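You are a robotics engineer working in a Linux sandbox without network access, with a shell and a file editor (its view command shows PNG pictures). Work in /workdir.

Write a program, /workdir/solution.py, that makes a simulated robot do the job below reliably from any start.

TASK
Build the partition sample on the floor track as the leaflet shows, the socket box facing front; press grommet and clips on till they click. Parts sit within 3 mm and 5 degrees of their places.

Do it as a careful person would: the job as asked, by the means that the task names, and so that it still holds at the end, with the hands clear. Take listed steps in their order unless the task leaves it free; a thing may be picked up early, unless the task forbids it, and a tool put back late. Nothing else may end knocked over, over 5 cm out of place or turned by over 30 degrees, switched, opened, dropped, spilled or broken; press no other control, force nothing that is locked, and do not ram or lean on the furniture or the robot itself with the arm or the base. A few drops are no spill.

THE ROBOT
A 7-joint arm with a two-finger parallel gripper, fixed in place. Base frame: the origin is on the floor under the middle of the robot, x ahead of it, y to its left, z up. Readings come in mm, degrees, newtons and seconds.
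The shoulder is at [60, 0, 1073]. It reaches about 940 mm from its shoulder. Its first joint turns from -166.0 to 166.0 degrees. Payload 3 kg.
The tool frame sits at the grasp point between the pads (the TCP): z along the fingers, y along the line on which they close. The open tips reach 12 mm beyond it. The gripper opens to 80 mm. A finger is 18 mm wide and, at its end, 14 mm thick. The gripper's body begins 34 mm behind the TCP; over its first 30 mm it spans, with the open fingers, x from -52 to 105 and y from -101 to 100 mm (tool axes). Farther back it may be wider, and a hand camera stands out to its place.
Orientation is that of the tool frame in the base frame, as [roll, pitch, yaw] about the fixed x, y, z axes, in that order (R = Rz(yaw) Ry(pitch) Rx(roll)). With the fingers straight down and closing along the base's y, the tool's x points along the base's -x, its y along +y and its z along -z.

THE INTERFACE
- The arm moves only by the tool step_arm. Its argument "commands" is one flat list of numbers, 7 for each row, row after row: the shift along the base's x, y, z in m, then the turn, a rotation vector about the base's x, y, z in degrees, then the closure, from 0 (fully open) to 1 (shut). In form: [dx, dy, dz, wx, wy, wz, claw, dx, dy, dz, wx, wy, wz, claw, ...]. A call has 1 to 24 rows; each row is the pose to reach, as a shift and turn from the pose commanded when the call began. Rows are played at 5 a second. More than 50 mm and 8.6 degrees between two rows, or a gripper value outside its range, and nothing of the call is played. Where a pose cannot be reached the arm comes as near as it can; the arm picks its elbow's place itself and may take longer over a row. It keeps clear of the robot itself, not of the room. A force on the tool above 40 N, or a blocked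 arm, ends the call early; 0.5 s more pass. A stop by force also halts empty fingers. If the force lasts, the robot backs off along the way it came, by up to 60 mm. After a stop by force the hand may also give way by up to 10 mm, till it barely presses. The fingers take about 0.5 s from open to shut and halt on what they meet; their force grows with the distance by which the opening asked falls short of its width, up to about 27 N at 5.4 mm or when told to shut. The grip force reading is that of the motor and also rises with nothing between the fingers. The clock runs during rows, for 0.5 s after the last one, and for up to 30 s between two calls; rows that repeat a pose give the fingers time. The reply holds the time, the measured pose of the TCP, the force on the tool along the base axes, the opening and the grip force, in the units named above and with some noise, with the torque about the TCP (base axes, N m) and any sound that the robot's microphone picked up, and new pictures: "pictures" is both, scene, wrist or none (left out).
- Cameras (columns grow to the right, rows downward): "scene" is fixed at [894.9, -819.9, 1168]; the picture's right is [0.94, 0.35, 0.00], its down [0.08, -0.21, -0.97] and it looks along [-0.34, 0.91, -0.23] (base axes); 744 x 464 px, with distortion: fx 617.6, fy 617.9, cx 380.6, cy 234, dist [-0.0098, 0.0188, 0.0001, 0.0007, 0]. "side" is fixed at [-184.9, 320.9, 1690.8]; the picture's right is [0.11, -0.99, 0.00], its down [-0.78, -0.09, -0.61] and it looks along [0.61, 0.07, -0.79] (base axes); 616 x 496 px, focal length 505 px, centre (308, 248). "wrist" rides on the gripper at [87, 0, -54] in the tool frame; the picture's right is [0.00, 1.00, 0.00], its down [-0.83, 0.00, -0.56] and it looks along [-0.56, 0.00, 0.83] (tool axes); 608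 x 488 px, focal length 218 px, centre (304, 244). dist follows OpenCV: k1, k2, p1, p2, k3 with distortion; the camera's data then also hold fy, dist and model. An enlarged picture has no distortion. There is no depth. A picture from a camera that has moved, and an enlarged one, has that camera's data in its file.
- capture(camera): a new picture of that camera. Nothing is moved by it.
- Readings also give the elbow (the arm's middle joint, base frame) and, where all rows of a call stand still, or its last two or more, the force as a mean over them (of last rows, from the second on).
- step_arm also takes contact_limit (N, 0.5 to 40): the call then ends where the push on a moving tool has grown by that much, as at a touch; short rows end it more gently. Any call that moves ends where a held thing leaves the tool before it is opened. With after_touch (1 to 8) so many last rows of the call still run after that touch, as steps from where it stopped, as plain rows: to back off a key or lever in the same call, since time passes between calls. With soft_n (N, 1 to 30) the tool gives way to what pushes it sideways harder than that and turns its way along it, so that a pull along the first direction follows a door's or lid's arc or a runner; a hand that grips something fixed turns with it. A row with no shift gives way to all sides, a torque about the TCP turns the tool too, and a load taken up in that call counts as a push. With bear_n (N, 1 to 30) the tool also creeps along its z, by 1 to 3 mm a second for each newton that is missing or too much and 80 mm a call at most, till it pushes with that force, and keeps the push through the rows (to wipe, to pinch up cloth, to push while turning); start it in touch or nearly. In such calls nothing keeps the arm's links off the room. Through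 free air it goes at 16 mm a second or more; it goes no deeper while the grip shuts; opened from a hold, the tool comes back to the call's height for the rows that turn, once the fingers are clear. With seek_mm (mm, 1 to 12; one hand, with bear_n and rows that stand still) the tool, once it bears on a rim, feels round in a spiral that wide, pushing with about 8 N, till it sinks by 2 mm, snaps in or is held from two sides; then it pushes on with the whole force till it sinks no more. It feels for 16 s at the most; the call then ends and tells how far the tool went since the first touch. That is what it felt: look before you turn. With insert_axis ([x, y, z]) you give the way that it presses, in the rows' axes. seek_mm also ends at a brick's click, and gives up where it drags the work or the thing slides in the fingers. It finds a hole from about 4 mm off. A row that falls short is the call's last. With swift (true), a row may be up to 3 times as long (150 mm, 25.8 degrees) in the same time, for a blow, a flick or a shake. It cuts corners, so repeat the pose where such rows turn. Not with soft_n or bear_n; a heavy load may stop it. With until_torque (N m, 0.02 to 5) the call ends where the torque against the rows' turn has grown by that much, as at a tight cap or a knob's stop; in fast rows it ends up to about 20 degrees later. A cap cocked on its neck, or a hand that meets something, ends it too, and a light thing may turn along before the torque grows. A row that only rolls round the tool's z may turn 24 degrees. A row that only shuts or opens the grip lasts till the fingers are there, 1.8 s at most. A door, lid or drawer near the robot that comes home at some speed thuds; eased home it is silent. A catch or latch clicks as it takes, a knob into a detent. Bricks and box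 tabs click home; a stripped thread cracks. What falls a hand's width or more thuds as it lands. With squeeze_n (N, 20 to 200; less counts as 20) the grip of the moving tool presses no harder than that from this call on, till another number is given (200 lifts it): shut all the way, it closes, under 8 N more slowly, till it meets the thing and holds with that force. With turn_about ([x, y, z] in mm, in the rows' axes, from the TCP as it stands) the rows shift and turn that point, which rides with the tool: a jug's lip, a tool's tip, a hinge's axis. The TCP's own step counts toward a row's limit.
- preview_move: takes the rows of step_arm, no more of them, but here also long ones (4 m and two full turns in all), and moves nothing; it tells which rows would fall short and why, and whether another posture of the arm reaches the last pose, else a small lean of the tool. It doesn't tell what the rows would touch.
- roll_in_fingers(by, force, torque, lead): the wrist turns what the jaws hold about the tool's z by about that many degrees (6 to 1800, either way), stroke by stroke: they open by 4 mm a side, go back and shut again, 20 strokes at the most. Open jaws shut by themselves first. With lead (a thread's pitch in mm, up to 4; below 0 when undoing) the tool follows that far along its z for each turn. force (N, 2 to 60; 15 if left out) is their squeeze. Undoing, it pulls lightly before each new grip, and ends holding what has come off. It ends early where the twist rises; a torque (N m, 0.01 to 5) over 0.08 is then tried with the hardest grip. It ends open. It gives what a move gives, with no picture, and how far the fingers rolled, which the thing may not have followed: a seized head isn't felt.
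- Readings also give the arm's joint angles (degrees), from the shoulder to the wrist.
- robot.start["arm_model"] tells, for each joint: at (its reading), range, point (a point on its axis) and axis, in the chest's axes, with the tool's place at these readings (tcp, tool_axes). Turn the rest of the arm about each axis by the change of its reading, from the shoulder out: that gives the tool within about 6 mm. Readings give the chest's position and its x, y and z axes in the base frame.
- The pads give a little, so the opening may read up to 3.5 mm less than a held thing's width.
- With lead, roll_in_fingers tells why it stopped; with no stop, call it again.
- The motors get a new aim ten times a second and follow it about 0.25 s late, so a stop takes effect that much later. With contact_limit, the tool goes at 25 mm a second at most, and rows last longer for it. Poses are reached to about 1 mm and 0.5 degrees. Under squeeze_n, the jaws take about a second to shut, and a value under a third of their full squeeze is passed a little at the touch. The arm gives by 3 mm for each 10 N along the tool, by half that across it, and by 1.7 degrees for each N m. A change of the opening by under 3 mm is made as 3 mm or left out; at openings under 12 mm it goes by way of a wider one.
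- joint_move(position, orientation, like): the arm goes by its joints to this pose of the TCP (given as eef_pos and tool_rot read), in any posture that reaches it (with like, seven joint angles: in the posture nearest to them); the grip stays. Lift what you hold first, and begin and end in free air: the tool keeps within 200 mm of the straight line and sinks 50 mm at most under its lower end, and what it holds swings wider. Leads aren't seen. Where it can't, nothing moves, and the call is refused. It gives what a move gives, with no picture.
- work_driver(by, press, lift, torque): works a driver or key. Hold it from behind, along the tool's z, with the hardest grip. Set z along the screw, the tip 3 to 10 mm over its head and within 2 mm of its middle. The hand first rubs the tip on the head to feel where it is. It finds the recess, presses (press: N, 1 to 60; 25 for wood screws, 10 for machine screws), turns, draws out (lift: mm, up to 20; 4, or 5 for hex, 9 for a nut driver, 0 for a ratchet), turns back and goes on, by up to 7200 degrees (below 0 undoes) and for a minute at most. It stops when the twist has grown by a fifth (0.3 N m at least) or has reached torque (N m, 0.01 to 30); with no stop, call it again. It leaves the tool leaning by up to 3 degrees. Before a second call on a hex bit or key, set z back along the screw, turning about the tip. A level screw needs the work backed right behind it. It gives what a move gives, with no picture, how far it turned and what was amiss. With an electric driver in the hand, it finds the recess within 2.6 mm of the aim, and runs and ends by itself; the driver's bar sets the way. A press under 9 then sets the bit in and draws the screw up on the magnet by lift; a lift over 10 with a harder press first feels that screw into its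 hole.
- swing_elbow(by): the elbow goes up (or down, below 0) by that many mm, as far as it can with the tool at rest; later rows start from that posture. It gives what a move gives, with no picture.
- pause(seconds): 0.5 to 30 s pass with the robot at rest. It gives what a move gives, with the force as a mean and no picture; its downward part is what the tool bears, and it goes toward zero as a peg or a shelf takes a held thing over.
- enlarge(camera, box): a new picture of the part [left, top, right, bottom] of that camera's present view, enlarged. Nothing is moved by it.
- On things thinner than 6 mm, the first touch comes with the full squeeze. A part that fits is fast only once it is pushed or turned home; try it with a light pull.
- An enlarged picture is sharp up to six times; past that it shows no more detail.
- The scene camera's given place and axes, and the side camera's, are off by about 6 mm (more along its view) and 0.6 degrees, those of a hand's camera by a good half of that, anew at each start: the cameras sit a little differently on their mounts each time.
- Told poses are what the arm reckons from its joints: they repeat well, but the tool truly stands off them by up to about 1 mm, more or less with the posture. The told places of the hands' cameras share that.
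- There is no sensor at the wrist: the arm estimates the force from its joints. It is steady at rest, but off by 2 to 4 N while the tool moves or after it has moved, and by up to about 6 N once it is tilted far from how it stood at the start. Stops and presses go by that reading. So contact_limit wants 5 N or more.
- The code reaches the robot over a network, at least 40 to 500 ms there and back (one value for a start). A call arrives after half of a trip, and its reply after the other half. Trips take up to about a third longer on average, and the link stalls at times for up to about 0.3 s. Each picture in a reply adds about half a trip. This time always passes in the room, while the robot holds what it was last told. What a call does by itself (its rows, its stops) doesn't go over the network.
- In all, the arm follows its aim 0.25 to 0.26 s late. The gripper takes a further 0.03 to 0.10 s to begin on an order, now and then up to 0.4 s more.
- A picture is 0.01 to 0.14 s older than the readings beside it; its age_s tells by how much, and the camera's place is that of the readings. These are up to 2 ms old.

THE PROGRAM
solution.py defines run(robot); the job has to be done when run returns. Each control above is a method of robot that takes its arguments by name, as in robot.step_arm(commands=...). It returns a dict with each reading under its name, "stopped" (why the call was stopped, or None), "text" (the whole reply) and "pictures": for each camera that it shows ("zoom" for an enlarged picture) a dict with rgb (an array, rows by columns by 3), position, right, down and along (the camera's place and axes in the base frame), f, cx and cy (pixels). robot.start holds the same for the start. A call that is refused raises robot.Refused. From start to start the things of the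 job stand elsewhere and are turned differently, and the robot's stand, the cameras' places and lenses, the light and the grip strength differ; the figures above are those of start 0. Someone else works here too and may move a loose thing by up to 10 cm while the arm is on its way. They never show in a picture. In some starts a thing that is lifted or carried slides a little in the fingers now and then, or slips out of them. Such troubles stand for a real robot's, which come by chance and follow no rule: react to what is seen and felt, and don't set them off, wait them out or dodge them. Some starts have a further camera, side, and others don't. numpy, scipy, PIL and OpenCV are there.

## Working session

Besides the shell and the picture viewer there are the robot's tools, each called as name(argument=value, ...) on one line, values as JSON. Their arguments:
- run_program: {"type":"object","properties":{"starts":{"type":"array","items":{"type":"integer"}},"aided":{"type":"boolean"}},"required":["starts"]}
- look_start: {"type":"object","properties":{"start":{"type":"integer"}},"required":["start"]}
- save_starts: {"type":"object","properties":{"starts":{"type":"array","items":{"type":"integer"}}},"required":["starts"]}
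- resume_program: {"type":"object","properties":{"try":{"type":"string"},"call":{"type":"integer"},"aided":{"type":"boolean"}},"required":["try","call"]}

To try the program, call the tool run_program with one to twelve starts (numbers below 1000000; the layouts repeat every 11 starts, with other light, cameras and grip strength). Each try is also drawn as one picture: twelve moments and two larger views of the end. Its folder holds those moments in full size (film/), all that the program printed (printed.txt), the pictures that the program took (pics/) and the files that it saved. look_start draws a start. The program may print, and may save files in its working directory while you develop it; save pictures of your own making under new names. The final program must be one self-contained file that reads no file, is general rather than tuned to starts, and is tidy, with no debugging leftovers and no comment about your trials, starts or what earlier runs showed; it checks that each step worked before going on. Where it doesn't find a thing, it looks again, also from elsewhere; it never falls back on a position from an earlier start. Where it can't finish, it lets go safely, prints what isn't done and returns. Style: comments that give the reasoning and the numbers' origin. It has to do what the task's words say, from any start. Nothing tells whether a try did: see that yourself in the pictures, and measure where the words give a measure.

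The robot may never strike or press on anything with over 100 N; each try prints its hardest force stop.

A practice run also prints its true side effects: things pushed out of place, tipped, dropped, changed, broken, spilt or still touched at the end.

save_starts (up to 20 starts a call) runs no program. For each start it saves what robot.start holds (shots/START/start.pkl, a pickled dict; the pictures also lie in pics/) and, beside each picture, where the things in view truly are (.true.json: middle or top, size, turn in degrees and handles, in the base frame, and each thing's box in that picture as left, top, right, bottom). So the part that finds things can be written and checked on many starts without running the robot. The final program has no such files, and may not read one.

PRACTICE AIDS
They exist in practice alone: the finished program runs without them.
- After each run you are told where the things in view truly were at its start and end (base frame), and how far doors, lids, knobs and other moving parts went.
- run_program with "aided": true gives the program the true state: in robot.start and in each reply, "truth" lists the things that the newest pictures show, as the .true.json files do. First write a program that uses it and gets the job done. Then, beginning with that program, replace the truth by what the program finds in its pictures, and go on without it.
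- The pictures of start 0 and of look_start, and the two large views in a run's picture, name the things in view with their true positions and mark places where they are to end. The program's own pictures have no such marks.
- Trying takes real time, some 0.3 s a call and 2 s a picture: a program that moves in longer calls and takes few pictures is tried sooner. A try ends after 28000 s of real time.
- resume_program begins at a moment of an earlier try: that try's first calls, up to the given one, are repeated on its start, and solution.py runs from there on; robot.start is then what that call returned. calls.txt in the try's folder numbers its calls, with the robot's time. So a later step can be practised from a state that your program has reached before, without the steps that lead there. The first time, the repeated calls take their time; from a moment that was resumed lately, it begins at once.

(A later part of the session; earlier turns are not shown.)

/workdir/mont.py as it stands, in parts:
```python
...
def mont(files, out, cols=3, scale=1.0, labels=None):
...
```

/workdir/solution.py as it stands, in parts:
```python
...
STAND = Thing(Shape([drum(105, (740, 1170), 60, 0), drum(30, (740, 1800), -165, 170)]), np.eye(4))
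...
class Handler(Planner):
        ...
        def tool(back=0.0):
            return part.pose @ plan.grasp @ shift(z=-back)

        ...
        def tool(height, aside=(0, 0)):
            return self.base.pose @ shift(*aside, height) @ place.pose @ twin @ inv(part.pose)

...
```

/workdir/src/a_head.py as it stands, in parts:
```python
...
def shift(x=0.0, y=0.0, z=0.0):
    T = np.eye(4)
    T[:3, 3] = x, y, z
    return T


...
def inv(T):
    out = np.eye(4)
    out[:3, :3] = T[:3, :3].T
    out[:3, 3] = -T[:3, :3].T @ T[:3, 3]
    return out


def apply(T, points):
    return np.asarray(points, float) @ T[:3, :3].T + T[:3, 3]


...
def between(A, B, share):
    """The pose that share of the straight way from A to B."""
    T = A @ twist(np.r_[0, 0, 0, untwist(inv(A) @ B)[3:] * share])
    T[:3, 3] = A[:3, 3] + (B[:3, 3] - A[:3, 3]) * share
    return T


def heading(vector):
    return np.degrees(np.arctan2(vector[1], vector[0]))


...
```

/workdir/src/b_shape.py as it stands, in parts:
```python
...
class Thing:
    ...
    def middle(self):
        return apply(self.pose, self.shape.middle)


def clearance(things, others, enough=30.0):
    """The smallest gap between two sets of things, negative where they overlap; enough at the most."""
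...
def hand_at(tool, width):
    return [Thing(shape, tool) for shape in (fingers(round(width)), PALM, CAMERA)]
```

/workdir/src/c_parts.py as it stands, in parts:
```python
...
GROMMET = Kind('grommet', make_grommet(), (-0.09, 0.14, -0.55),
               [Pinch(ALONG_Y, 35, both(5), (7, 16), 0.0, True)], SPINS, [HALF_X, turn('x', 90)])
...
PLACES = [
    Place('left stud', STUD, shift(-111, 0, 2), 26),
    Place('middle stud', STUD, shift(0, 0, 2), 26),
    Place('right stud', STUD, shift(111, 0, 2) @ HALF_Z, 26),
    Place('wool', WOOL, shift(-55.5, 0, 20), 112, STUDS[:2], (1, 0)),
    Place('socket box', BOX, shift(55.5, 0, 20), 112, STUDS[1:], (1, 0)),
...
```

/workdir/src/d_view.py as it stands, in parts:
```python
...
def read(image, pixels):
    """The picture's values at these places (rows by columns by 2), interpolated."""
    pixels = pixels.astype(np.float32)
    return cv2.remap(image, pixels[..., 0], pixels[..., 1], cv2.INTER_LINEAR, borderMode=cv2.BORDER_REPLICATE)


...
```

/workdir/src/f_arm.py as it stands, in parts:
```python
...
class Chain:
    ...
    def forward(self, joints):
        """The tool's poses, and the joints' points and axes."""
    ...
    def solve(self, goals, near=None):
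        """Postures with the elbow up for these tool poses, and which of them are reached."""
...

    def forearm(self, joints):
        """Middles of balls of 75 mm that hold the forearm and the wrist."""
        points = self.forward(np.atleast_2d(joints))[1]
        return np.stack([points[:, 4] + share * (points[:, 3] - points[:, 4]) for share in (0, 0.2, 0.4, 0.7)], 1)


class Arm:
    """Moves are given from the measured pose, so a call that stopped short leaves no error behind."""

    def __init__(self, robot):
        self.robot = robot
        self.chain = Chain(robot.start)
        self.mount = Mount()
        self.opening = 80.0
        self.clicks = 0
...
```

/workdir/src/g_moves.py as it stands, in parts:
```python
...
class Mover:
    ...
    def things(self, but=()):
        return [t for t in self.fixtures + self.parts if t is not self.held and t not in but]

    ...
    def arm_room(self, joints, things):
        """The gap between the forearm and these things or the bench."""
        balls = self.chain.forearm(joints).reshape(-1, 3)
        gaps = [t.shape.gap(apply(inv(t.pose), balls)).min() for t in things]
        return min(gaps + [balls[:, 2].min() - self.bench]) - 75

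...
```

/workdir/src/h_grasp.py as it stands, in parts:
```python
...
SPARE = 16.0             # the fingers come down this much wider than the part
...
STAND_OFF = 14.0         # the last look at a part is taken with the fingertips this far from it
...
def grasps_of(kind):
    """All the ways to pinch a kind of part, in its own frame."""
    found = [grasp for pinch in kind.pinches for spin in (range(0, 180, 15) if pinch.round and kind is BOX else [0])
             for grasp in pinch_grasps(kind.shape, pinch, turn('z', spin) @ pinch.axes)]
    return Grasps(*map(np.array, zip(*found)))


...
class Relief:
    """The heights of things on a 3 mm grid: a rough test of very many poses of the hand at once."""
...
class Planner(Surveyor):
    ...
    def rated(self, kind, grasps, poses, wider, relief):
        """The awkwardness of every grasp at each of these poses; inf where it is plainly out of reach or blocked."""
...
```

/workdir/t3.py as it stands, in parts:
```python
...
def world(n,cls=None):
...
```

```bash
cd /workdir; cat dev.py; echo ------; cat t3.py; echo ------; cat t8.py; echo -----; cat x_job.py; echo ----; cat x_survey.py; echo; cat log.sh mont.py
```

```text
import glob,pickle,sys,time
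for f in sorted(glob.glob('/workdir/src/*.py')): exec(compile(open(f).read(),f,'exec'))
from mont import mont
TRACE='/dev/stdout'
np.set_printoptions(precision=2,suppress=True,linewidth=170)
def overlay(view,things,others=(),slack=0.4,k=1,crop=False):
    im=cv2.resize(view.rgb,None,fx=k,fy=k,interpolation=cv2.INTER_CUBIC)
    for th in things:
        t=Trace(th,view,others,1.0)
        if not t.count: continue
        m,w,_=t.match(slack)
        for p,ww in zip(t.pixels,w):
            c=tuple(int(x) for x in ((p+.5)*k-.5)*16)
            cv2.circle(im,c,14,(0,255,0) if ww>.3 else (255,0,0),-1,cv2.LINE_AA,4)
    return im
def oldviews(S,mount):
    out=[]
    for s in S:
        T=np.eye(4);T[:3,:3]=s['R'];T[:3,3]=s['p']
        out.append(View(s['pic'],mount,T,80))
    return out
def section(views,pose,axis,rng,a,b,k=12,step=2.0):
    """votes for edges parallel to axis, over the cross-section a x b"""
    oth=[i for i in range(3) if i!=axis]
    A,Bv=np.meshgrid(np.arange(a[0],a[1],1/k),np.arange(b[1],b[0],-1/k))
    tot=np.zeros(A.shape);cnt=np.zeros(A.shape)
    for v in views:
        g=cv2.GaussianBlur(v.image,(0,0),.7)
        acc=np.zeros(A.shape+(3,));n=np.zeros(A.shape)
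        for t in np.arange(rng[0],rng[1],step):
            L=np.zeros(A.shape+(3,));L[...,axis]=t;L[...,oth[0]]=A;L[...,oth[1]]=Bv
            px,_=v.project(apply(pose,L)); L[...,axis]+=1
            tg=unit(v.project(apply(pose,L))[0]-px); nr=tg[...,::-1]*(-1,1)
            ok=v.inside(px)
            acc+=(read(g,px+.5*nr)-read(g,px-.5*nr))*ok[...,None]; n+=ok
        e=np.linalg.norm(acc,axis=2)/np.maximum(n,1)
        e=e/(e+.04)
        tot+=e*(n>2);cnt+=(n>2)
    im=tot/np.maximum(cnt,1); im=(np.clip(im/im.max(),0,1)**2*255).astype(np.uint8)
    im=cv2.cvtColor(im,cv2.COLOR_GRAY2RGB)
    st=5 if k>=8 else 10
    for x in range(int(np.ceil(a[0]/st))*st,int(a[1]),st):
        px=int((x-a[0])*k); im[::6,px]=(255,0,0); cv2.putText(im,str(x),(px-10,10),0,.35,(255,255,0))
    for y in range(int(np.floor(b[0]/st)+1)*st,int(b[1]),st):
        py=int((b[1]-y)*k); im[py,::6]=(255,0,0); cv2.putText(im,str(y),(0,py),0,.35,(255,255,0))
    return im
def edge_offsets(thing,views,others=(),slack=.6):
    """per-edge offsets (thing frame) and ring radius changes"""
    tr=[t for t in (Trace(thing,v,others,2.5*slack) for v in views) if t.count]
    M=thing.shape.marks
    for ln in np.unique(M[:,6]):
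        mk=M[M[:,6]==ln]; ring=np.ptp(mk[:,3])>.5; c=mk[:,:3].mean(0)
        J=[];r=[];w=[]
        for t in tr:
            m,ww,seen=t.match(slack); s=t.line==ln
            own=(t.slopes(seen)@(inv(t.view.camera)@thing.pose_in(t.view))[:3,:3])[s]
            J.append(np.c_[own,(own*unit(t.local[s]-c)).sum(1)*ring]);r.append(m[s]);w.append(ww[s])
        J=np.vstack(J);r=np.concatenate(r);w=np.concatenate(w)
        if not len(w): print(int(ln),'unseen',c); continue
        ww=w
        for _ in range(6):
            x=np.linalg.solve(J.T@(J*ww[:,None])+.05*np.eye(4),J.T@(ww*r)); e=r-J@x; ww=np.sqrt(w)/(1+(e/.15)**2)
        print(int(ln),'ring' if ring else 'line',c,('r=%.2f'%np.linalg.norm(mk[0,:3]-c)) if ring else 'xyz'[np.abs(mk[0,3:6]).argmax()],'->',c+x[:3],('r=%.2f'%(np.linalg.norm(mk[0,:3]-c)+x[3])) if ring else '','n',len(w),'w %.2f'%w.mean(),'mad %.2f'%np.median(np.abs(e[w>.1])) if (w>.1).any() else '')
def loadviews(d,mount=None):
    out=[]
    with open(glob.glob(f'/workdir/runs/{d}/views.pkl' if 'start' in d else f'/workdir/runs/{d}*/views.pkl')[0],'rb') as f:
        while True:
            try: pic,tool,width,six,truth=pickle.load(f)
            except EOFError: break
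            pic['rgb']=cv2.imdecode(pic['rgb'],1)
            m=mount
            if m is None and six is not None: m=Mount(); m.six=six
            v=View(pic,m,tool,width); v.truth=truth; v.number=len(out)+1; out.append(v)
    return out
import json
class FakeRobot:
    def __init__(s,n): s.start=pickle.load(open(f'/workdir/shots/{n}/start.pkl','rb'))
def shot_truth(n):
    tr={}
    for f in glob.glob(f'/workdir/shots/{n}/pics/*.true.json'):
        for t in json.load(open(f))['things']: tr[(t['name'],tuple(t['centre']))]=t
    return list(tr.values())
def survey_of(n):
    pose,s,tr=pickle.load(open('/workdir/cal10.pkl','rb'))[n]; mount=Mount(); mount.six=s
    return loadviews(f'010_start{n}',mount),Part(BASE,pose),truth_parts(tr),tr
def crop(view,points,size=300):
    px=view.project(points)[0]; c=(px.min(0)+px.max(0))/2; r=np.ptp(px,axis=0).max()/2
    k=size/2/r; M=np.array([[k,0,size/2-k*c[0]],[0,k,size/2-k*c[1]]])
    return cv2.warpAffine(view.rgb,M,(size,size),flags=cv2.INTER_CUBIC)
def ortho(view,pose,a,b,k=4):
    """picture of the plane z=0 of pose"""
    A,Bv=np.meshgrid(np.arange(a[0],a[1],1/k),np.arange(b[1],b[0],-1/k))
    px=view.project(apply(pose,np.dstack([A,Bv,0*A])))[0]
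    im=np.ascontiguousarray(read(view.rgb,px)); st=10 if k>=4 else 20 if k>=2 else 50
    for x in range(int(np.ceil(a[0]/st))*st,int(a[1]),st):
        p=int((x-a[0])*k); im[::8,p]=(255,0,0); cv2.putText(im,str(x),(p-10,10),0,.35,(255,255,0))
    for y in range(int(np.floor(b[0]/st)+1)*st,int(b[1]),st):
        p=int((b[1]-y)*k); im[p,::8]=(255,0,0); cv2.putText(im,str(y),(0,p),0,.35,(255,255,0))
    return im
------
from dev import *
LEAF={0:(679,575,-41),1:(225,876,0),2:(792,-535,-148),3:(665,716,-44),4:(768,723,-44),7:(814,65,-86),8:(608,734,-38),9:(571,683,-61),10:(639,713,-34),5:(733,549,-32),6:(670,638,-42)}
def describe(part,plan):
    a=part.pose@plan.grasp; b=plan.goal@plan.grasp
    return 'cost %.1f w %.0f d %.0f at %s tilt %.0f/%.0f camz %.2f r %.0f'%(plan.cost,plan.width,plan.depth,plan.grasp[:3,3].round(1),np.degrees(np.arccos(-a[2,2]*.999999)),np.degrees(np.arccos(-b[2,2]*.999999)),a[2,0],np.hypot(a[0,3]-60,a[1,3]))
def world(n,cls=None):
    m=(cls or Planner)(FakeRobot(n)); m.bench=739.5; m.tallest=142
    m.parts=truth_parts(shot_truth(n))
    g=[p for p in m.parts if p.kind is GREEN][0]
    B=g.pose@shift(325,-8,10); m.base=Part(BASE,B); m.home=B
    c=[p for p in m.parts if p.kind is CONDUIT][0]; L=LEAF[n%11]
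    m.fixtures=[m.base,Part(LEAFLET,shift(*L[:2],740)@turn('z',L[2])),Part(HOLDER,c.pose@shift(z=-8))]+[Thing(RACK,p.pose) for p in m.parts if p.kind in (GREEN,PINK)]
    m.trodden=np.vstack([apply(t.pose,t.shape.corners) for t in m.things() if t.shape not in (GREEN.shape,PINK.shape)])
    return m,B
if __name__=='__main__':
  for n in map(int,sys.argv[1:]):
    m,B=world(n); T=time.time()
    print('=== start',n,len(m.parts),'base r %.0f'%np.hypot(B[0,3]-60,B[1,3]))
    loose=list(m.parts)
    G=lambda place:[B@shift(z=place.loose)@place.pose@tw for tw in place.kind.twins]
    for k,place in enumerate(PLACES):
        t=time.time()
        goals=G(place)
        cands=[p for p in loose if p.kind is place.kind]
        for it in range(4):
            plans=[(m.plan(p,m.things([p]),goals,place.entry),p) for p in cands]
            plans=[x for x in plans if x[0]]
            if plans:
                plan,p=min(plans,key=lambda x:x[0].cost)
                if plan.cost>5.5 or time.time()-t>10: print('%-12s'%place.name,describe(p,plan),'%.1fs'%(time.time()-t))
                break
            p=cands[0]
            d=m.detour(p,m.things([p]),goals,place.entry,3)
            if not d: print(place.name,'NO WAY',np.hypot(p.pose[0,3]-60,p.pose[1,3]),'%.1fs'%(time.time()-t)); break
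            print('   detour',place.name,describe(p,d[0]),apply(inv(B),d[1][:3,3]).round(),'%.1fs'%(time.time()-t)); p.pose=d[1]
        p.pose=B@place.pose; loose.remove(p)
    print('   total %.0fs'%(time.time()-T))
------
from dev import *
import dev
N=list(map(int,sys.argv[1:])) or [0,1,2,3,4,7,8,9,10,16,17]
LOG=[]
dev.trace=lambda *a: LOG.append(a)
for n in N:
    mount=Mount(); V=loadviews(f'010_start{n}',mount); t0=time.time()
    B,tr,_=pickle.load(open(f'runs/010_start{n}/truth.pkl','rb')); P=truth_parts(tr)
    s=FakeRobot(n).start; c=s['pictures']['scene']; p=np.array(c['position']); a=np.array(c['along']); hit=p+a*(850-p[2])/a[2]
    LOG.clear()
    base=hunt(BASE,[shift(z=18)],V[:1],[],shift(*hit[:2],740),(450,450))
    print('start',n,'base',[l[2] for l in LOG],[six(inv(B)@b.pose) for b in base],'%.1fs'%(time.time()-t0))
    if not base: continue
    base=base[0]; S=V[:7]
    mount.tint=np.median(np.vstack([v.image[::8,::8].reshape(-1,3) for v in V[1:7]]),axis=0)
    calibrate(base,S,[],mount); print('  cal',base.pose[:3,3],mount.six*[1,1,1,57.3,57.3,57.3],agreement(base,S))
    floor=base.pose@shift(z=-18); things=[base]
    for kind,rest,k in ((LEAFLET,np.eye(4),1),(GREEN,shift(z=8),1),(PINK,shift(z=8),1),(HEAD,np.eye(4),1),(WOOL,np.eye(4),1),(BOX,np.eye(4),1),(CONDUIT,shift(z=8),1),(STUD,np.eye(4),3),(CLIP,shift(z=11)@turn('y',90)@shift(z=-15.5),2),(GROMMET,np.eye(4),1)):
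        LOG.clear(); t=time.time()
        if kind is GREEN:
            calibrate(base,V,things,mount); print('  cal',base.pose[:3,3],mount.six*[1,1,1,57.3,57.3,57.3],agreement(base,V,things)); floor=base.pose@shift(z=-18); S=V
        F=hunt(kind,[rest],S,things,floor,(640,400 if kind is LEAFLET else 330),k); things+=F
        errs=[]
        for f in F:
            e=[min((apart(f.pose@tw,q.pose) for tw in kind.twins),key=lambda x:x[0]+x[1]) for q in P if q.kind is kind]
            errs.append('%.1f/%.0f'%min(e) if e else '%.0f %.0f %.0f'%(*f.pose[:2,3],heading(f.pose[:3,0]))); errs.append('flip %.1f'%turn_right_way(f,S,things))
        print('  %-12s'%kind.name,'OK  ' if len(F)==k else 'MISS',' '.join(l[2]+'('+l[4][5:]+')' for l in LOG[:k+2]),errs,'%.1fs'%(time.time()-t))
    calibrate(base,V,things,mount); print('  cal',base.pose[:3,3],mount.six*[1,1,1,57.3,57.3,57.3],agreement(base,V,things),'%.0fs'%(time.time()-t0))
-----
def run(robot):
    m=Handler(robot); arm=m.arm
    tr={}
    for t in robot.start['truth']: tr[(t['name'],tuple(t['centre']))]=t
    m.parts=truth_parts(tr.values())
    g=[p for p in m.parts if p.kind is GREEN][0]; c=[p for p in m.parts if p.kind is CONDUIT][0]
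    B=g.pose@shift(325,-8,10)
    m.base=Thing(BASE,B)
    m.fixtures=[m.base,Thing(Shape([np.vstack([block((-140,285),(205,400),[-18]),block((-140,285),(335,345),[250])])]),B),Thing(Shape([block(both(90),(-25,90),(-8,24))]),g.pose),Thing(Shape([block(both(29),both(29),(-8,18))]),c.pose)]
    m.trodden=np.vstack([apply(t.pose,t.shape.corners) for t in m.things() if t.shape is not GREEN.shape])
    arm.grip(0)
    out=heading(B[:3,3]-m.chain.shoulder)
    V=[]
    for yaw,lean,d in ((0,-20,330),(-90,35,260),(-90,-20,420),(90,-20,330),(90,35,420),(0,30,260)):
        print(m.turn_to(B[:3,3],out+yaw,lean,d)); V.append(arm.photo(outline(m.base)))
    C=fit([(m.base,np.eye(4),(8,8,8,.3,.3,3))],V,m.things(),slacks=(6,4,3,2,1,.5,.25),mount=arm.mount,wobble=.3)
    print('cal',six(inv(B)@m.base.pose),m.base.pose[:3,3],arm.mount.six*[1,1,1,57.3,57.3,57.3],agreement(m.base,V,m.things()),np.sqrt(np.diag(C))[[0,1,2,6,7,8]])
    B=m.home=m.base.pose; m.bench=B[2,3]-PLATE
    S=[]
    for k,u in enumerate((-420,-250,-80,90,260,430)):
        v=60*(-1)**k
        m.turn_to(apply(B,(u,v,0)),heading(B[:3,1]),(20,0)[k%2],440)
        S.append(arm.photo(apply(B,block((u-200,u+200),(-230,240),[0,100]))))
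    pickle.dump((B,list(tr.values()),arm.mount.six),open('truth.pkl','wb'))
    for p in m.parts:
        was=p.pose; fit([(p,level_axes(p),(2,2,2,.5,.5,2))],S,m.things(),(2,1,.5)); print(p.kind.name,six(inv(was)@p.pose),agreement(p,S,m.things(),1))
    G=lambda place:[B@shift(z=place.loose)@place.pose@tw for tw in place.kind.twins]
    for place in PLACES:
        print('=====',place.name,flush=True)
        cands=[p for p in m.parts if p.kind is place.kind and p not in m.built.values()]
        for it in range(4):
            plans=[x for x in [(m.plan(p,m.things([p]),G(place),place.entry),p) for p in cands] if x[0]]
            if plans: break
            p=cands[0]
            plan,lies=m.detour(p,m.things([p]),m.things([p]),G(place),place.entry,3)
            m.take(p,plan); m.set_down(plan,lies)
        plan,p=min(plans,key=lambda x:x[0].cost)
        m.take(p,plan); m.put(place,plan)
    m.turn_to(apply(B,(0,0,80)),heading(B[:3,1]),-20,330); arm.photo(outline(m.base,*m.built.values()))
----
def run(robot):
    m=Handler(robot); arm=m.arm
    tr={}
    for t in robot.start['truth']: tr[(t['name'],tuple(t['centre']))]=t
    P=truth_parts(tr.values())
    g=[p for p in P if p.kind is GREEN][0]
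    B=g.pose@shift(325,-8,10)
    pickle.dump((B,list(tr.values()),arm.mount.six),open('truth.pkl','wb'))
    arm.opening=0
    arm.line(shift(z=max(0,1090-arm.pose[2,3]))@arm.pose)
    c=robot.start['pictures']['scene']; p=np.array(c['position']); a=np.array(c['along'])
    hit=p+a*(850-p[2])/a[2]; hit[2]=BENCH
    out=heading(hit-m.chain.shoulder)
    print(m.turn_to(hit,out,0,480)); arm.photo()
    m.base=Thing(BASE,B)
    for k,u in enumerate((-420,-250,-80,90,260,430)):
        v=60*(-1)**k
        print(m.turn_to(apply(B,(u,v,0)),heading(B[:3,1]),(20,0)[k%2],440), apply(inv(B),arm.pose[:3,3]))
        arm.photo(apply(B,block((u-200,u+200),(-230,240),[0,100])))
    m.parts=P
    m.fixtures=[m.base,Thing(Shape([np.vstack([block((-160,305),(185,420),[-18]),block((-160,305),(335,400),[250])])]),B)]
    out=heading(B[:3,3]-m.chain.shoulder)
    for yaw,lean,d in ((0,-20,330),(-90,35,260),(-90,-20,420),(90,-20,330),(90,35,420),(0,30,260)):
        print(m.turn_to(B[:3,3],out+yaw,lean,d), apply(inv(B),arm.pose[:3,3])); arm.photo(outline(m.base))

#!/bin/bash
grep -v "mean force\|# travel\|# elbow\|out of reach, appr" runs/$1*/printed.txt | sed 's/np.float64(\([0-9.]\{3,4\}\)[0-9]*)/\1/g; s/: the force on the tool changed by as much.*as far along as the tool got//' | cut -c1-${2:-170}
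import sys
from PIL import Image, ImageDraw
def mont(files, out, cols=3, scale=1.0, labels=None):
    ims=[Image.open(f).convert('RGB') if isinstance(f,str) else (f if isinstance(f,Image.Image) else Image.fromarray(f)) for f in files]
    ims=[i.resize((int(i.width*scale),int(i.height*scale)),Image.LANCZOS) for i in ims]
    w=max(i.width for i in ims);h=max(i.height for i in ims)
    rows=(len(ims)+cols-1)//cols
    M=Image.new('RGB',(w*cols,h*rows))
    d=ImageDraw.Draw(M)
    for k,i in enumerate(ims):
        M.paste(i,((k%cols)*w,(k//cols)*h))
        l=labels[k] if labels else (files[k][-30:] if isinstance(files[k],str) else str(k))
        d.text(((k%cols)*w+3,(k//cols)*h+3),str(l),fill=(255,255,0))
    M.save(out)
if __name__=='__main__':
    mont(sys.argv[4:],sys.argv[1],int(sys.argv[2]),float(sys.argv[3]))
```

View /workdir/start0/pics/000_scene.png

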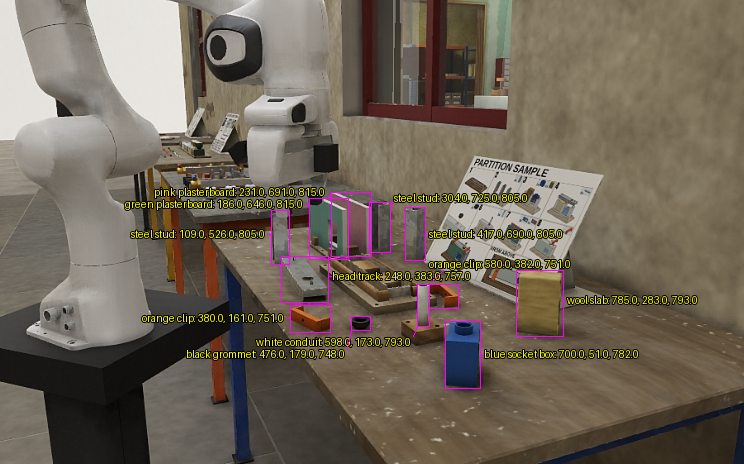

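```bash
cd /workdir; cat > t10.py <<'EOF'
from t3 import *
def topview(m,extra=(),k=0.8):
    im=np.full((1100,1100,3),255,np.uint8)
    B=m.home
    def px(p): 
        q=apply(inv(B),p); return np.c_[550+q[:,0]*k,450-q[:,1]*k]
    for t in list(m.things())+[STAND]+list(extra):
        for s in t.shape.solids:
            h=cv2.convexHull(px(apply(t.pose,s)).astype(np.float32)).astype(int)
            cv2.polylines(im,[h],True,(255,0,0) if t in extra else (0,0,0),1)
        if hasattr(t,'kind'): cv2.putText(im,t.kind.name,tuple(int(x) for x in px(t.middle[None])[0]),0,.4,(0,0,255))
    return im
if __name__=='__main__':
    ims=[]
    for n in (1,10,4):
        m,B=world(n)
        for p in m.parts: print(n,p.kind.name,apply(inv(B),p.middle).round(),'r %.0f'%np.hypot(p.middle[0]-60,p.middle[1]))
        print('leaflet',apply(inv(B),m.fixtures[1].middle),heading((inv(B)@m.fixtures[1].pose)[:3,0]))
        ims.append(topview(m)[50:1000])
    mont(ims,'v/top.png',3,0.6)
EOF
python3 t10.py
```

```text
1 stud [-72. 188.  47.] r 728
1 stud [-293. -195.   47.] r 350
1 stud [-415. -170.   47.] r 425
1 wool [ 246. -132.   36.] r 590
1 box [386. 111.  24.] r 862
1 head track [ -76. -143.   -1.] r 403
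1 conduit [300. -35.  35.] r 697
1 green board [-325.    8.   57.] r 555
1 pink board [-325.   72.   57.] r 617
1 grommet [234. -27. -10.] r 658
1 clip [181. 152.  -7.] r 776
1 clip [ 116. -151.   -7.] r 487
leaflet [-25. 346. 115.] 0.0
10 stud [-210. -155.   47.] r 590
10 stud [-68. -97.  47.] r 555
10 stud [-346.  -66.   47.] r 749
10 wool [248. 106.  36.] r 696
10 box [350.  84.  24.] r 690
10 head track [ -12. -177.   -1.] r 459
10 conduit [300. -34.  35.] r 563
10 green board [-325.    8.   57.] r 789
10 pink board [-324.   72.   57.] r 838
10 grommet [ -8. 125. -10.] r 740
10 clip [ 211. -148.   -7.] r 440
10 clip [427. -68.  -7.] r 570
leaflet [ 97.85 326.2  115.  ] 11.0
4 stud [ 67. 101.  47.] r 789
4 stud [-343. -170.   47.] r 676
4 stud [-239. -102.   47.] r 673
4 wool [-53. 159.  36.] r 859
4 box [390.  14.  24.] r 763
4 head track [ -54. -140.   -1.] r 567
4 conduit [299. -35.  35.] r 685
4 green board [-325.    8.   57.] r 811
4 pink board [-325.   72.   57.] r 866
4 grommet [ 268. -167.  -10.] r 549
4 clip [ 178. -146.   -7.] r 548
4 clip [ 220. -233.   -7.] r 472
leaflet [ 81.59 324.08 115.  ] 1.0000000000000144
```

View /workdir/v/top.png

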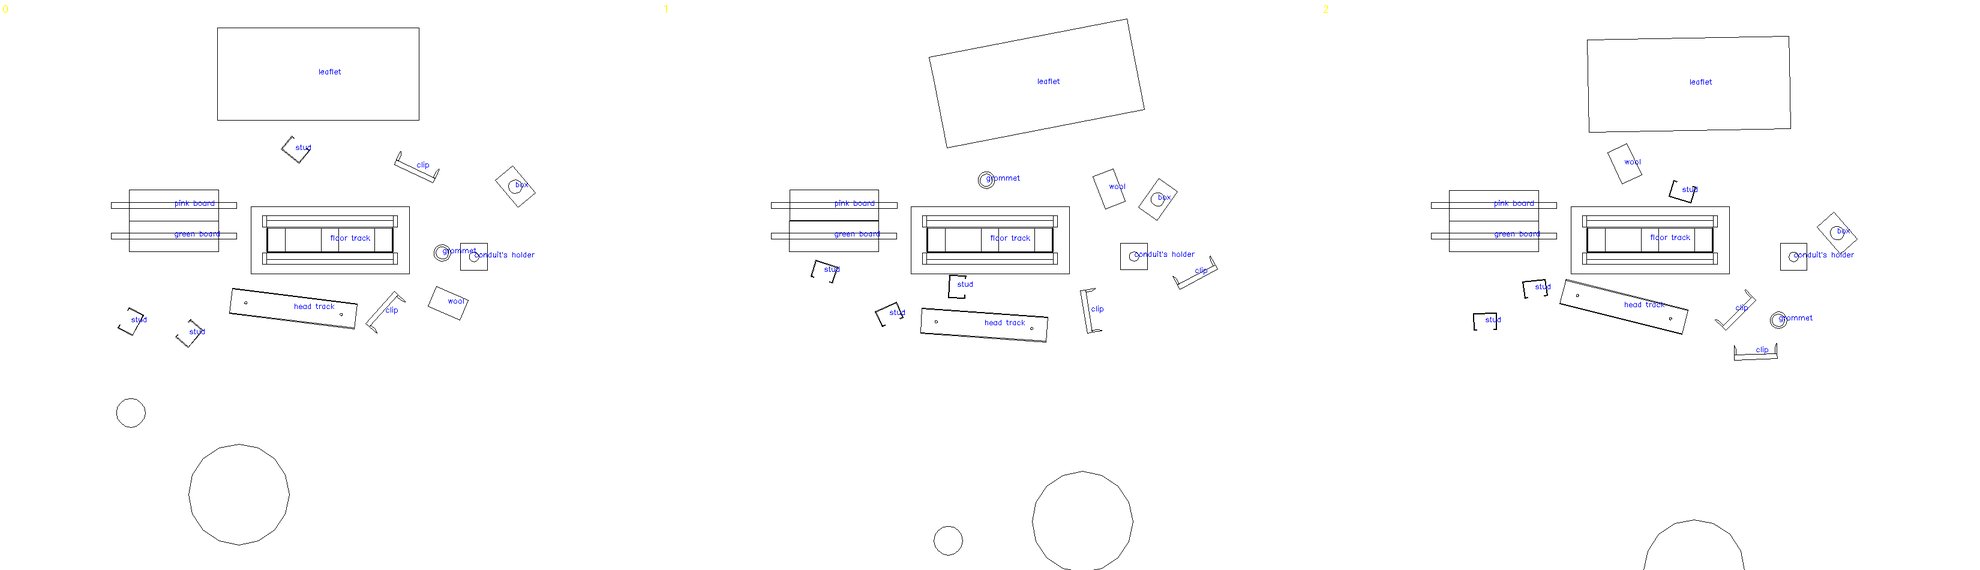

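```bash
cd /workdir; cat > t11.py <<'EOF'
from t3 import *
def upto(n,k):
    m,B=world(n); loose=list(m.parts)
    for place in PLACES[:k]:
        c=[p for p in loose if p.kind is place.kind]
        p=min(c,key=lambda p:np.hypot(p.middle[0]-60,p.middle[1])); p.pose=B@place.pose; loose.remove(p)
    return m,B,loose
def why(m,part):
    things=m.things([part]); kind=part.kind; grasps=grasps_of(kind); relief=Relief(things,m.bench)
    starts=part.pose@np.array(kind.twins)
    taking=m.rated(kind,grasps,starts,SPARE,relief)
    print('rated',(taking<np.inf).sum(),'of',taking.size)
    idx=np.argwhere(taking<np.inf); tools=np.array([starts[s]@grasps.pose[i] for s,i in idx])
    j,r=m.chain.solve(tools); j2,r2=m.chain.solve(shift(z=35)@tools)
    print('reached',r.sum(),(r&r2).sum())
    rows=[]
    for n in np.flatnonzero(r&r2):
        s,i=idx[n]; tool=tools[n]; depth=grasps.depth[i]; back=tool@shift(z=-depth-STAND_OFF)
        ar=m.arm_room(np.array([j[n],j2[n]]),things)
        ways=[tool,between(tool,back,.5)]+[shift(z=z)@back for z in (0,30,60,90)]
        cl=min(clearance(hand_at(p,grasps.width[i]+SPARE),things,10) for p in ways) if len(rows)<3000 else -9
        rows.append((ar,cl,np.degrees(np.arccos(-tool[2,2]*.99999)),grasps.width[i],depth,grasps.cost[i]+taking[s,i],heading((inv(m.home)@tool)[:3,0]),*grasps.pose[i][:3,3]))
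    rows=np.array(rows); print(rows[np.argsort(-np.minimum(rows[:,0],rows[:,1]))[:12]] if len(rows) else None)
    return rows
if __name__=='__main__':
    m,B,loose=upto(10,6); why(m,[p for p in loose if p.kind is GROMMET][0])
    m,B,loose=upto(1,11); why(m,loose[0])
    print(m.chain.points,m.chain.span,m.chain.wrist_aside,m.chain.wrist_back,m.chain.low,m.chain.high)
EOF
time python3 t11.py
```

```text
rated 442 of 21600
reached 400 400
[[   9.25   10.     10.     35.      7.      4.01   50.      1.68    0.     22.19]
 [   9.25   10.     10.     35.      7.      4.01   50.     -1.68    0.     22.19]
 [   8.95   10.     10.     35.      7.      3.43   50.     -0.05    0.     21.89]
 [   8.95   10.     10.     35.      7.      3.43   50.      0.05   -0.     21.89]
 [   8.68    9.42   10.     35.      7.      3.24 -130.     -1.78    0.     21.58]
 [   8.68    9.42   10.     35.      7.      3.24 -130.      1.78    0.     21.58]
 [   8.66   10.     10.     35.      7.      3.24   50.     -1.78    0.     21.58]
 [   8.66   10.     10.     35.      7.      3.24   50.      1.78   -0.     21.58]
 [   8.38    9.32   10.     35.      7.      3.44 -130.      3.51    0.     21.28]
 [   8.38    9.32   10.     35.      7.      3.44 -130.     -3.51    0.     21.28]
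 [   8.37    9.32   10.     35.      7.      3.44   50.      3.51   -0.     21.28]
 [   8.37    9.32   10.     35.      7.      3.44   50.     -3.51    0.     21.28]]
rated 6386 of 68136
reached 6306 6306
[[ 11.53  10.    35.    10.5   16.     3.43 155.   -12.57   8.8   25.75]
 [ 11.58  10.    35.    10.5    9.5    5.78 155.   -17.82   8.87  25.75]
 [ 14.74  10.    35.    10.5    9.5    5.87 155.   -17.89  12.53  25.75]
 [ 10.35  10.    35.    10.5   12.     4.38 155.   -15.77   7.43  25.75]
 [ 13.51  10.    35.    10.5   12.     4.44 155.   -15.84  11.09  25.75]
 [ 17.89  10.    30.    10.5    7.     6.66 155.   -19.37  18.2   25.75]
 [ 11.65  10.    30.    10.5   16.     2.75 155.   -11.57  13.7   25.75]
 [ 14.84  10.    30.    10.5   12.     3.44 155.   -15.04  15.7   25.75]
 [ 14.61  10.    30.    10.5   12.     3.5  155.   -15.15  19.27  25.75]
 [ 11.43  10.    30.    10.5   16.     2.79 155.   -11.69  17.27  25.75]
 [ 16.59  10.    30.    10.5    9.5    4.57 155.   -17.31  20.52  25.75]
 [ 18.56  10.    30.    10.5    7.     6.83 155.   -19.48  21.77  25.75]]
[[  59.9     0.09 1073.  ]
 [  59.9     0.09 1073.  ]
 [  -1.71  -64.4  1376.1 ]
 [  52.7    -7.01 1399.4 ]
 [ 307.05  260.84 1265.8 ]
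 [ 307.05  260.84 1265.8 ]
 [ 367.76  324.63 1158.8 ]] 717.0278894066676 87.97547993641912 207.06765935648355 [-155.  -90. -155.   36. -155.  -24. -200.] [155.  90. 155. 165. 155. 170. 110.]
real	0m30.750s
user	0m30.999s
sys	0m0.100s
```

```bash
cd /workdir; python3 - <<'EOF'
import re
p='src/f_arm.py'; s=open(p).read()
a=s.index('    def forearm(self, joints):'); b=s.index('class Arm:')
s=s[:a]+'''    def forearm(self, joints):
        """Middles of balls of 58 mm that hold the forearm. It bows out to the side toward the wrist."""
        _, points, axes = self.forward(np.atleast_2d(joints))
        return np.stack([points[:, 4] + share * (points[:, 3] - points[:, 4]) + side * axes[:, 5]
                         for share in (0, 0.15, 0.3, 0.5, 0.75) for side in (-75, 0, 75)], 1)


'''+s[b:]
open(p,'w').write(s)
p='src/g_moves.py'; s=open(p).read()
s=s.replace("self.bench]) - 75","self.bench]) - 58")
open(p,'w').write(s)
EOF
(python3 t3.py 1 4 0 2 3 > /tmp/a.txt &  python3 t3.py 10 5 6 7 8 9 > /tmp/b.txt; wait); cat /tmp/a.txt /tmp/b.txt
```

```text
=== start 1 12 base r 563
   detour socket box cost 5.5 w 74 d 22 at [ 0.   2.7 67.3] tilt 20/20 camz 0.34 r 859 [-342. -145.  -18.] 11.4s
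socket box   cost 2.6 w 47 d 16 at [ 0.3 -0.  71.5] tilt 10/10 camz -0.17 r 414 13.0s
grommet      cost 6.5 w 35 d 10 at [-0.3 -0.2 19.4] tilt 10/10 camz 0.17 r 658 1.5s
   detour left clip cost 3.2 w 10 d 12 at [-13.1   3.5  25.8] tilt 15/3 camz -0.26 r 766 [-357. -145.   -7.] 13.8s
   detour left clip cost 13.3 w 4 d 12 at [-15.1  42.5  11.6] tilt 30/48 camz -0.50 r 455 [-342. -145.  -18.] 18.4s
left clip    cost 2.6 w 22 d 12 at [ 0.  0. 31.] tilt 0/0 camz 0.00 r 414 21.6s
   detour right clip cost 1.8 w 10 d 16 at [-7.   6.1 25.8] tilt 0/0 camz -0.00 r 482 [-350. -158.   -7.] 10.9s
   detour right clip cost 12.8 w 4 d 12 at [-15.1 -42.5  11.6] tilt 30/48 camz -0.50 r 379 [-342. -145.  -18.] 14.2s
right clip   cost 3.2 w 22 d 12 at [ 0.  24.6 31.7] tilt 5/5 camz 0.09 r 419 16.4s
   total 69s
=== start 4 12 base r 694
pink board   cost 21.7 w 12 d 12 at [ 92.9  -0.  136.5] tilt 20/20 camz -0.34 r 826 0.9s
   detour left clip cost 13.2 w 4 d 12 at [-15.1  42.5  11.6] tilt 30/48 camz -0.50 r 586 [  63. -166.  -18.] 4.3s
   detour right clip cost 1.7 w 10 d 16 at [-7.   6.1 25.8] tilt 0/0 camz -0.00 r 465 [ 208. -169.   -7.] 9.8s
   detour right clip cost 13.0 w 4 d 12 at [-15.1  42.5  11.6] tilt 30/48 camz -0.50 r 562 [ 219. -180.  -18.] 13.5s
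right clip   cost 3.6 w 22 d 12 at [ -0.  -21.1  31.8] tilt 5/5 camz 0.09 r 524 15.8s
   total 35s
=== start 0 12 base r 540
   detour left clip cost 13.7 w 4 d 12 at [-15.1  42.5  11.6] tilt 30/48 camz -0.50 r 387 [460. -49. -18.] 4.5s
   detour right clip cost 13.2 w 4 d 12 at [-15.1 -42.5  11.6] tilt 30/48 camz -0.50 r 642 [460. -49. -18.] 3.1s
   total 22s
=== start 2 12 base r 597
right stud   cost 8.9 w 35 d 16 at [  0.  -23.3 125.8] tilt 25/25 camz 0.42 r 881 0.5s
   detour left clip cost 13.8 w 4 d 12 at [-15.1  42.5  11.6] tilt 30/48 camz -0.50 r 518 [-250. -105.  -18.] 4.8s
   detour right clip cost 12.8 w 4 d 12 at [-15.1 -42.5  11.6] tilt 30/48 camz -0.50 r 641 [-250. -105.  -18.] 4.0s
   total 24s
=== start 3 12 base r 595
socket box   cost 5.5 w 28 d 10 at [-1.2 -0.7 88.4] tilt 10/10 camz -0.17 r 816 2.2s
   detour left clip cost 13.9 w 4 d 10 at [-17.3  42.5  12.8] tilt 30/48 camz -0.50 r 655 [-375. -172.  -18.] 5.0s
   detour right clip cost 13.2 w 4 d 12 at [-15.1  42.5  11.6] tilt 30/48 camz -0.50 r 533 [-375. -172.  -18.] 4.2s
   total 25s
=== start 10 12 base r 618
grommet      cost 6.1 w 35 d 10 at [-0.  -0.4 19.4] tilt 10/10 camz 0.17 r 739 2.4s
   detour left clip cost 1.7 w 10 d 16 at [-7.  -6.1 25.8] tilt 0/0 camz -0.00 r 444 [341. 134.  -7.] 18.9s
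   detour left clip cost 13.6 w 4 d 12 at [-15.1  42.5  11.6] tilt 30/48 camz -0.50 r 693 [-113. -139.  -18.] 23.3s
left clip    cost 2.6 w 22 d 12 at [-0.  -0.5 31.8] tilt 5/5 camz -0.09 r 542 25.9s
   detour right clip cost 13.2 w 4 d 12 at [-15.1 -42.5  11.6] tilt 30/48 camz -0.50 r 539 [-113. -139.  -18.] 4.4s
   total 51s
=== start 5 12 base r 588
   detour left clip cost 14.8 w 4 d 10 at [-17.8  42.5  13.3] tilt 35/43 camz -0.57 r 437 [-335. -137.  -18.] 4.9s
   detour right clip cost 13.7 w 4 d 12 at [-15.1  42.5  11.6] tilt 30/48 camz -0.50 r 645 [-335. -137.  -18.] 3.7s
   total 26s
=== start 6 12 base r 595
   detour left clip cost 13.0 w 4 d 12 at [-15.1 -42.5  11.6] tilt 30/48 camz -0.50 r 403 [ 108. -154.  -18.] 4.4s
   detour right clip cost 12.9 w 4 d 12 at [-15.1  42.5  11.6] tilt 30/48 camz -0.50 r 719 [ 108. -154.  -18.] 3.8s
   total 25s
=== start 7 12 base r 432
   detour left clip cost 2.4 w 10 d 16 at [-8.5 -1.5 25.8] tilt 10/2 camz 0.17 r 338 [283. 119.  -7.] 11.5s
   detour left clip cost 12.9 w 4 d 12 at [-15.1  42.5  11.6] tilt 30/48 camz -0.50 r 609 [296. 111. -18.] 15.4s
left clip    cost 2.4 w 22 d 12 at [ 0.  0. 31.] tilt 0/0 camz 0.00 r 566 18.7s
   detour right clip cost 12.8 w 4 d 12 at [-15.1 -42.5  11.6] tilt 30/48 camz -0.50 r 536 [-304. -149.  -18.] 3.3s
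   total 42s
=== start 8 12 base r 618
grommet      cost 5.7 w 35 d 10 at [ 0.3 -0.2 19.4] tilt 10/10 camz 0.17 r 750 1.4s
   detour left clip cost 12.8 w 4 d 12 at [-15.1 -42.5  11.6] tilt 30/48 camz -0.50 r 589 [-136. -164.  -18.] 4.3s
   detour right clip cost 13.4 w 4 d 12 at [-15.1 -42.5  11.6] tilt 30/48 camz -0.50 r 583 [-136. -164.  -18.] 4.2s
   total 24s
=== start 9 12 base r 556
grommet      cost 5.8 w 35 d 10 at [ 0.3  0.2 19.4] tilt 10/10 camz -0.17 r 675 2.0s
   detour left clip cost 2.5 w 10 d 16 at [ -9.3 -15.5  25.8] tilt 15/3 camz -0.26 r 525 [281. 114.  -7.] 6.6s
   detour left clip cost 12.9 w 4 d 12 at [-15.1  42.5  11.6] tilt 30/48 camz -0.50 r 708 [296. 110. -18.] 9.9s
left clip    cost 2.4 w 22 d 12 at [ 0.  0. 31.] tilt 0/0 camz 0.00 r 665 12.5s
   detour right clip cost 14.2 w 4 d 12 at [-15.1  42.5  11.6] tilt 30/48 camz -0.50 r 427 [296. 110. -18.] 3.4s
   total 32s
```

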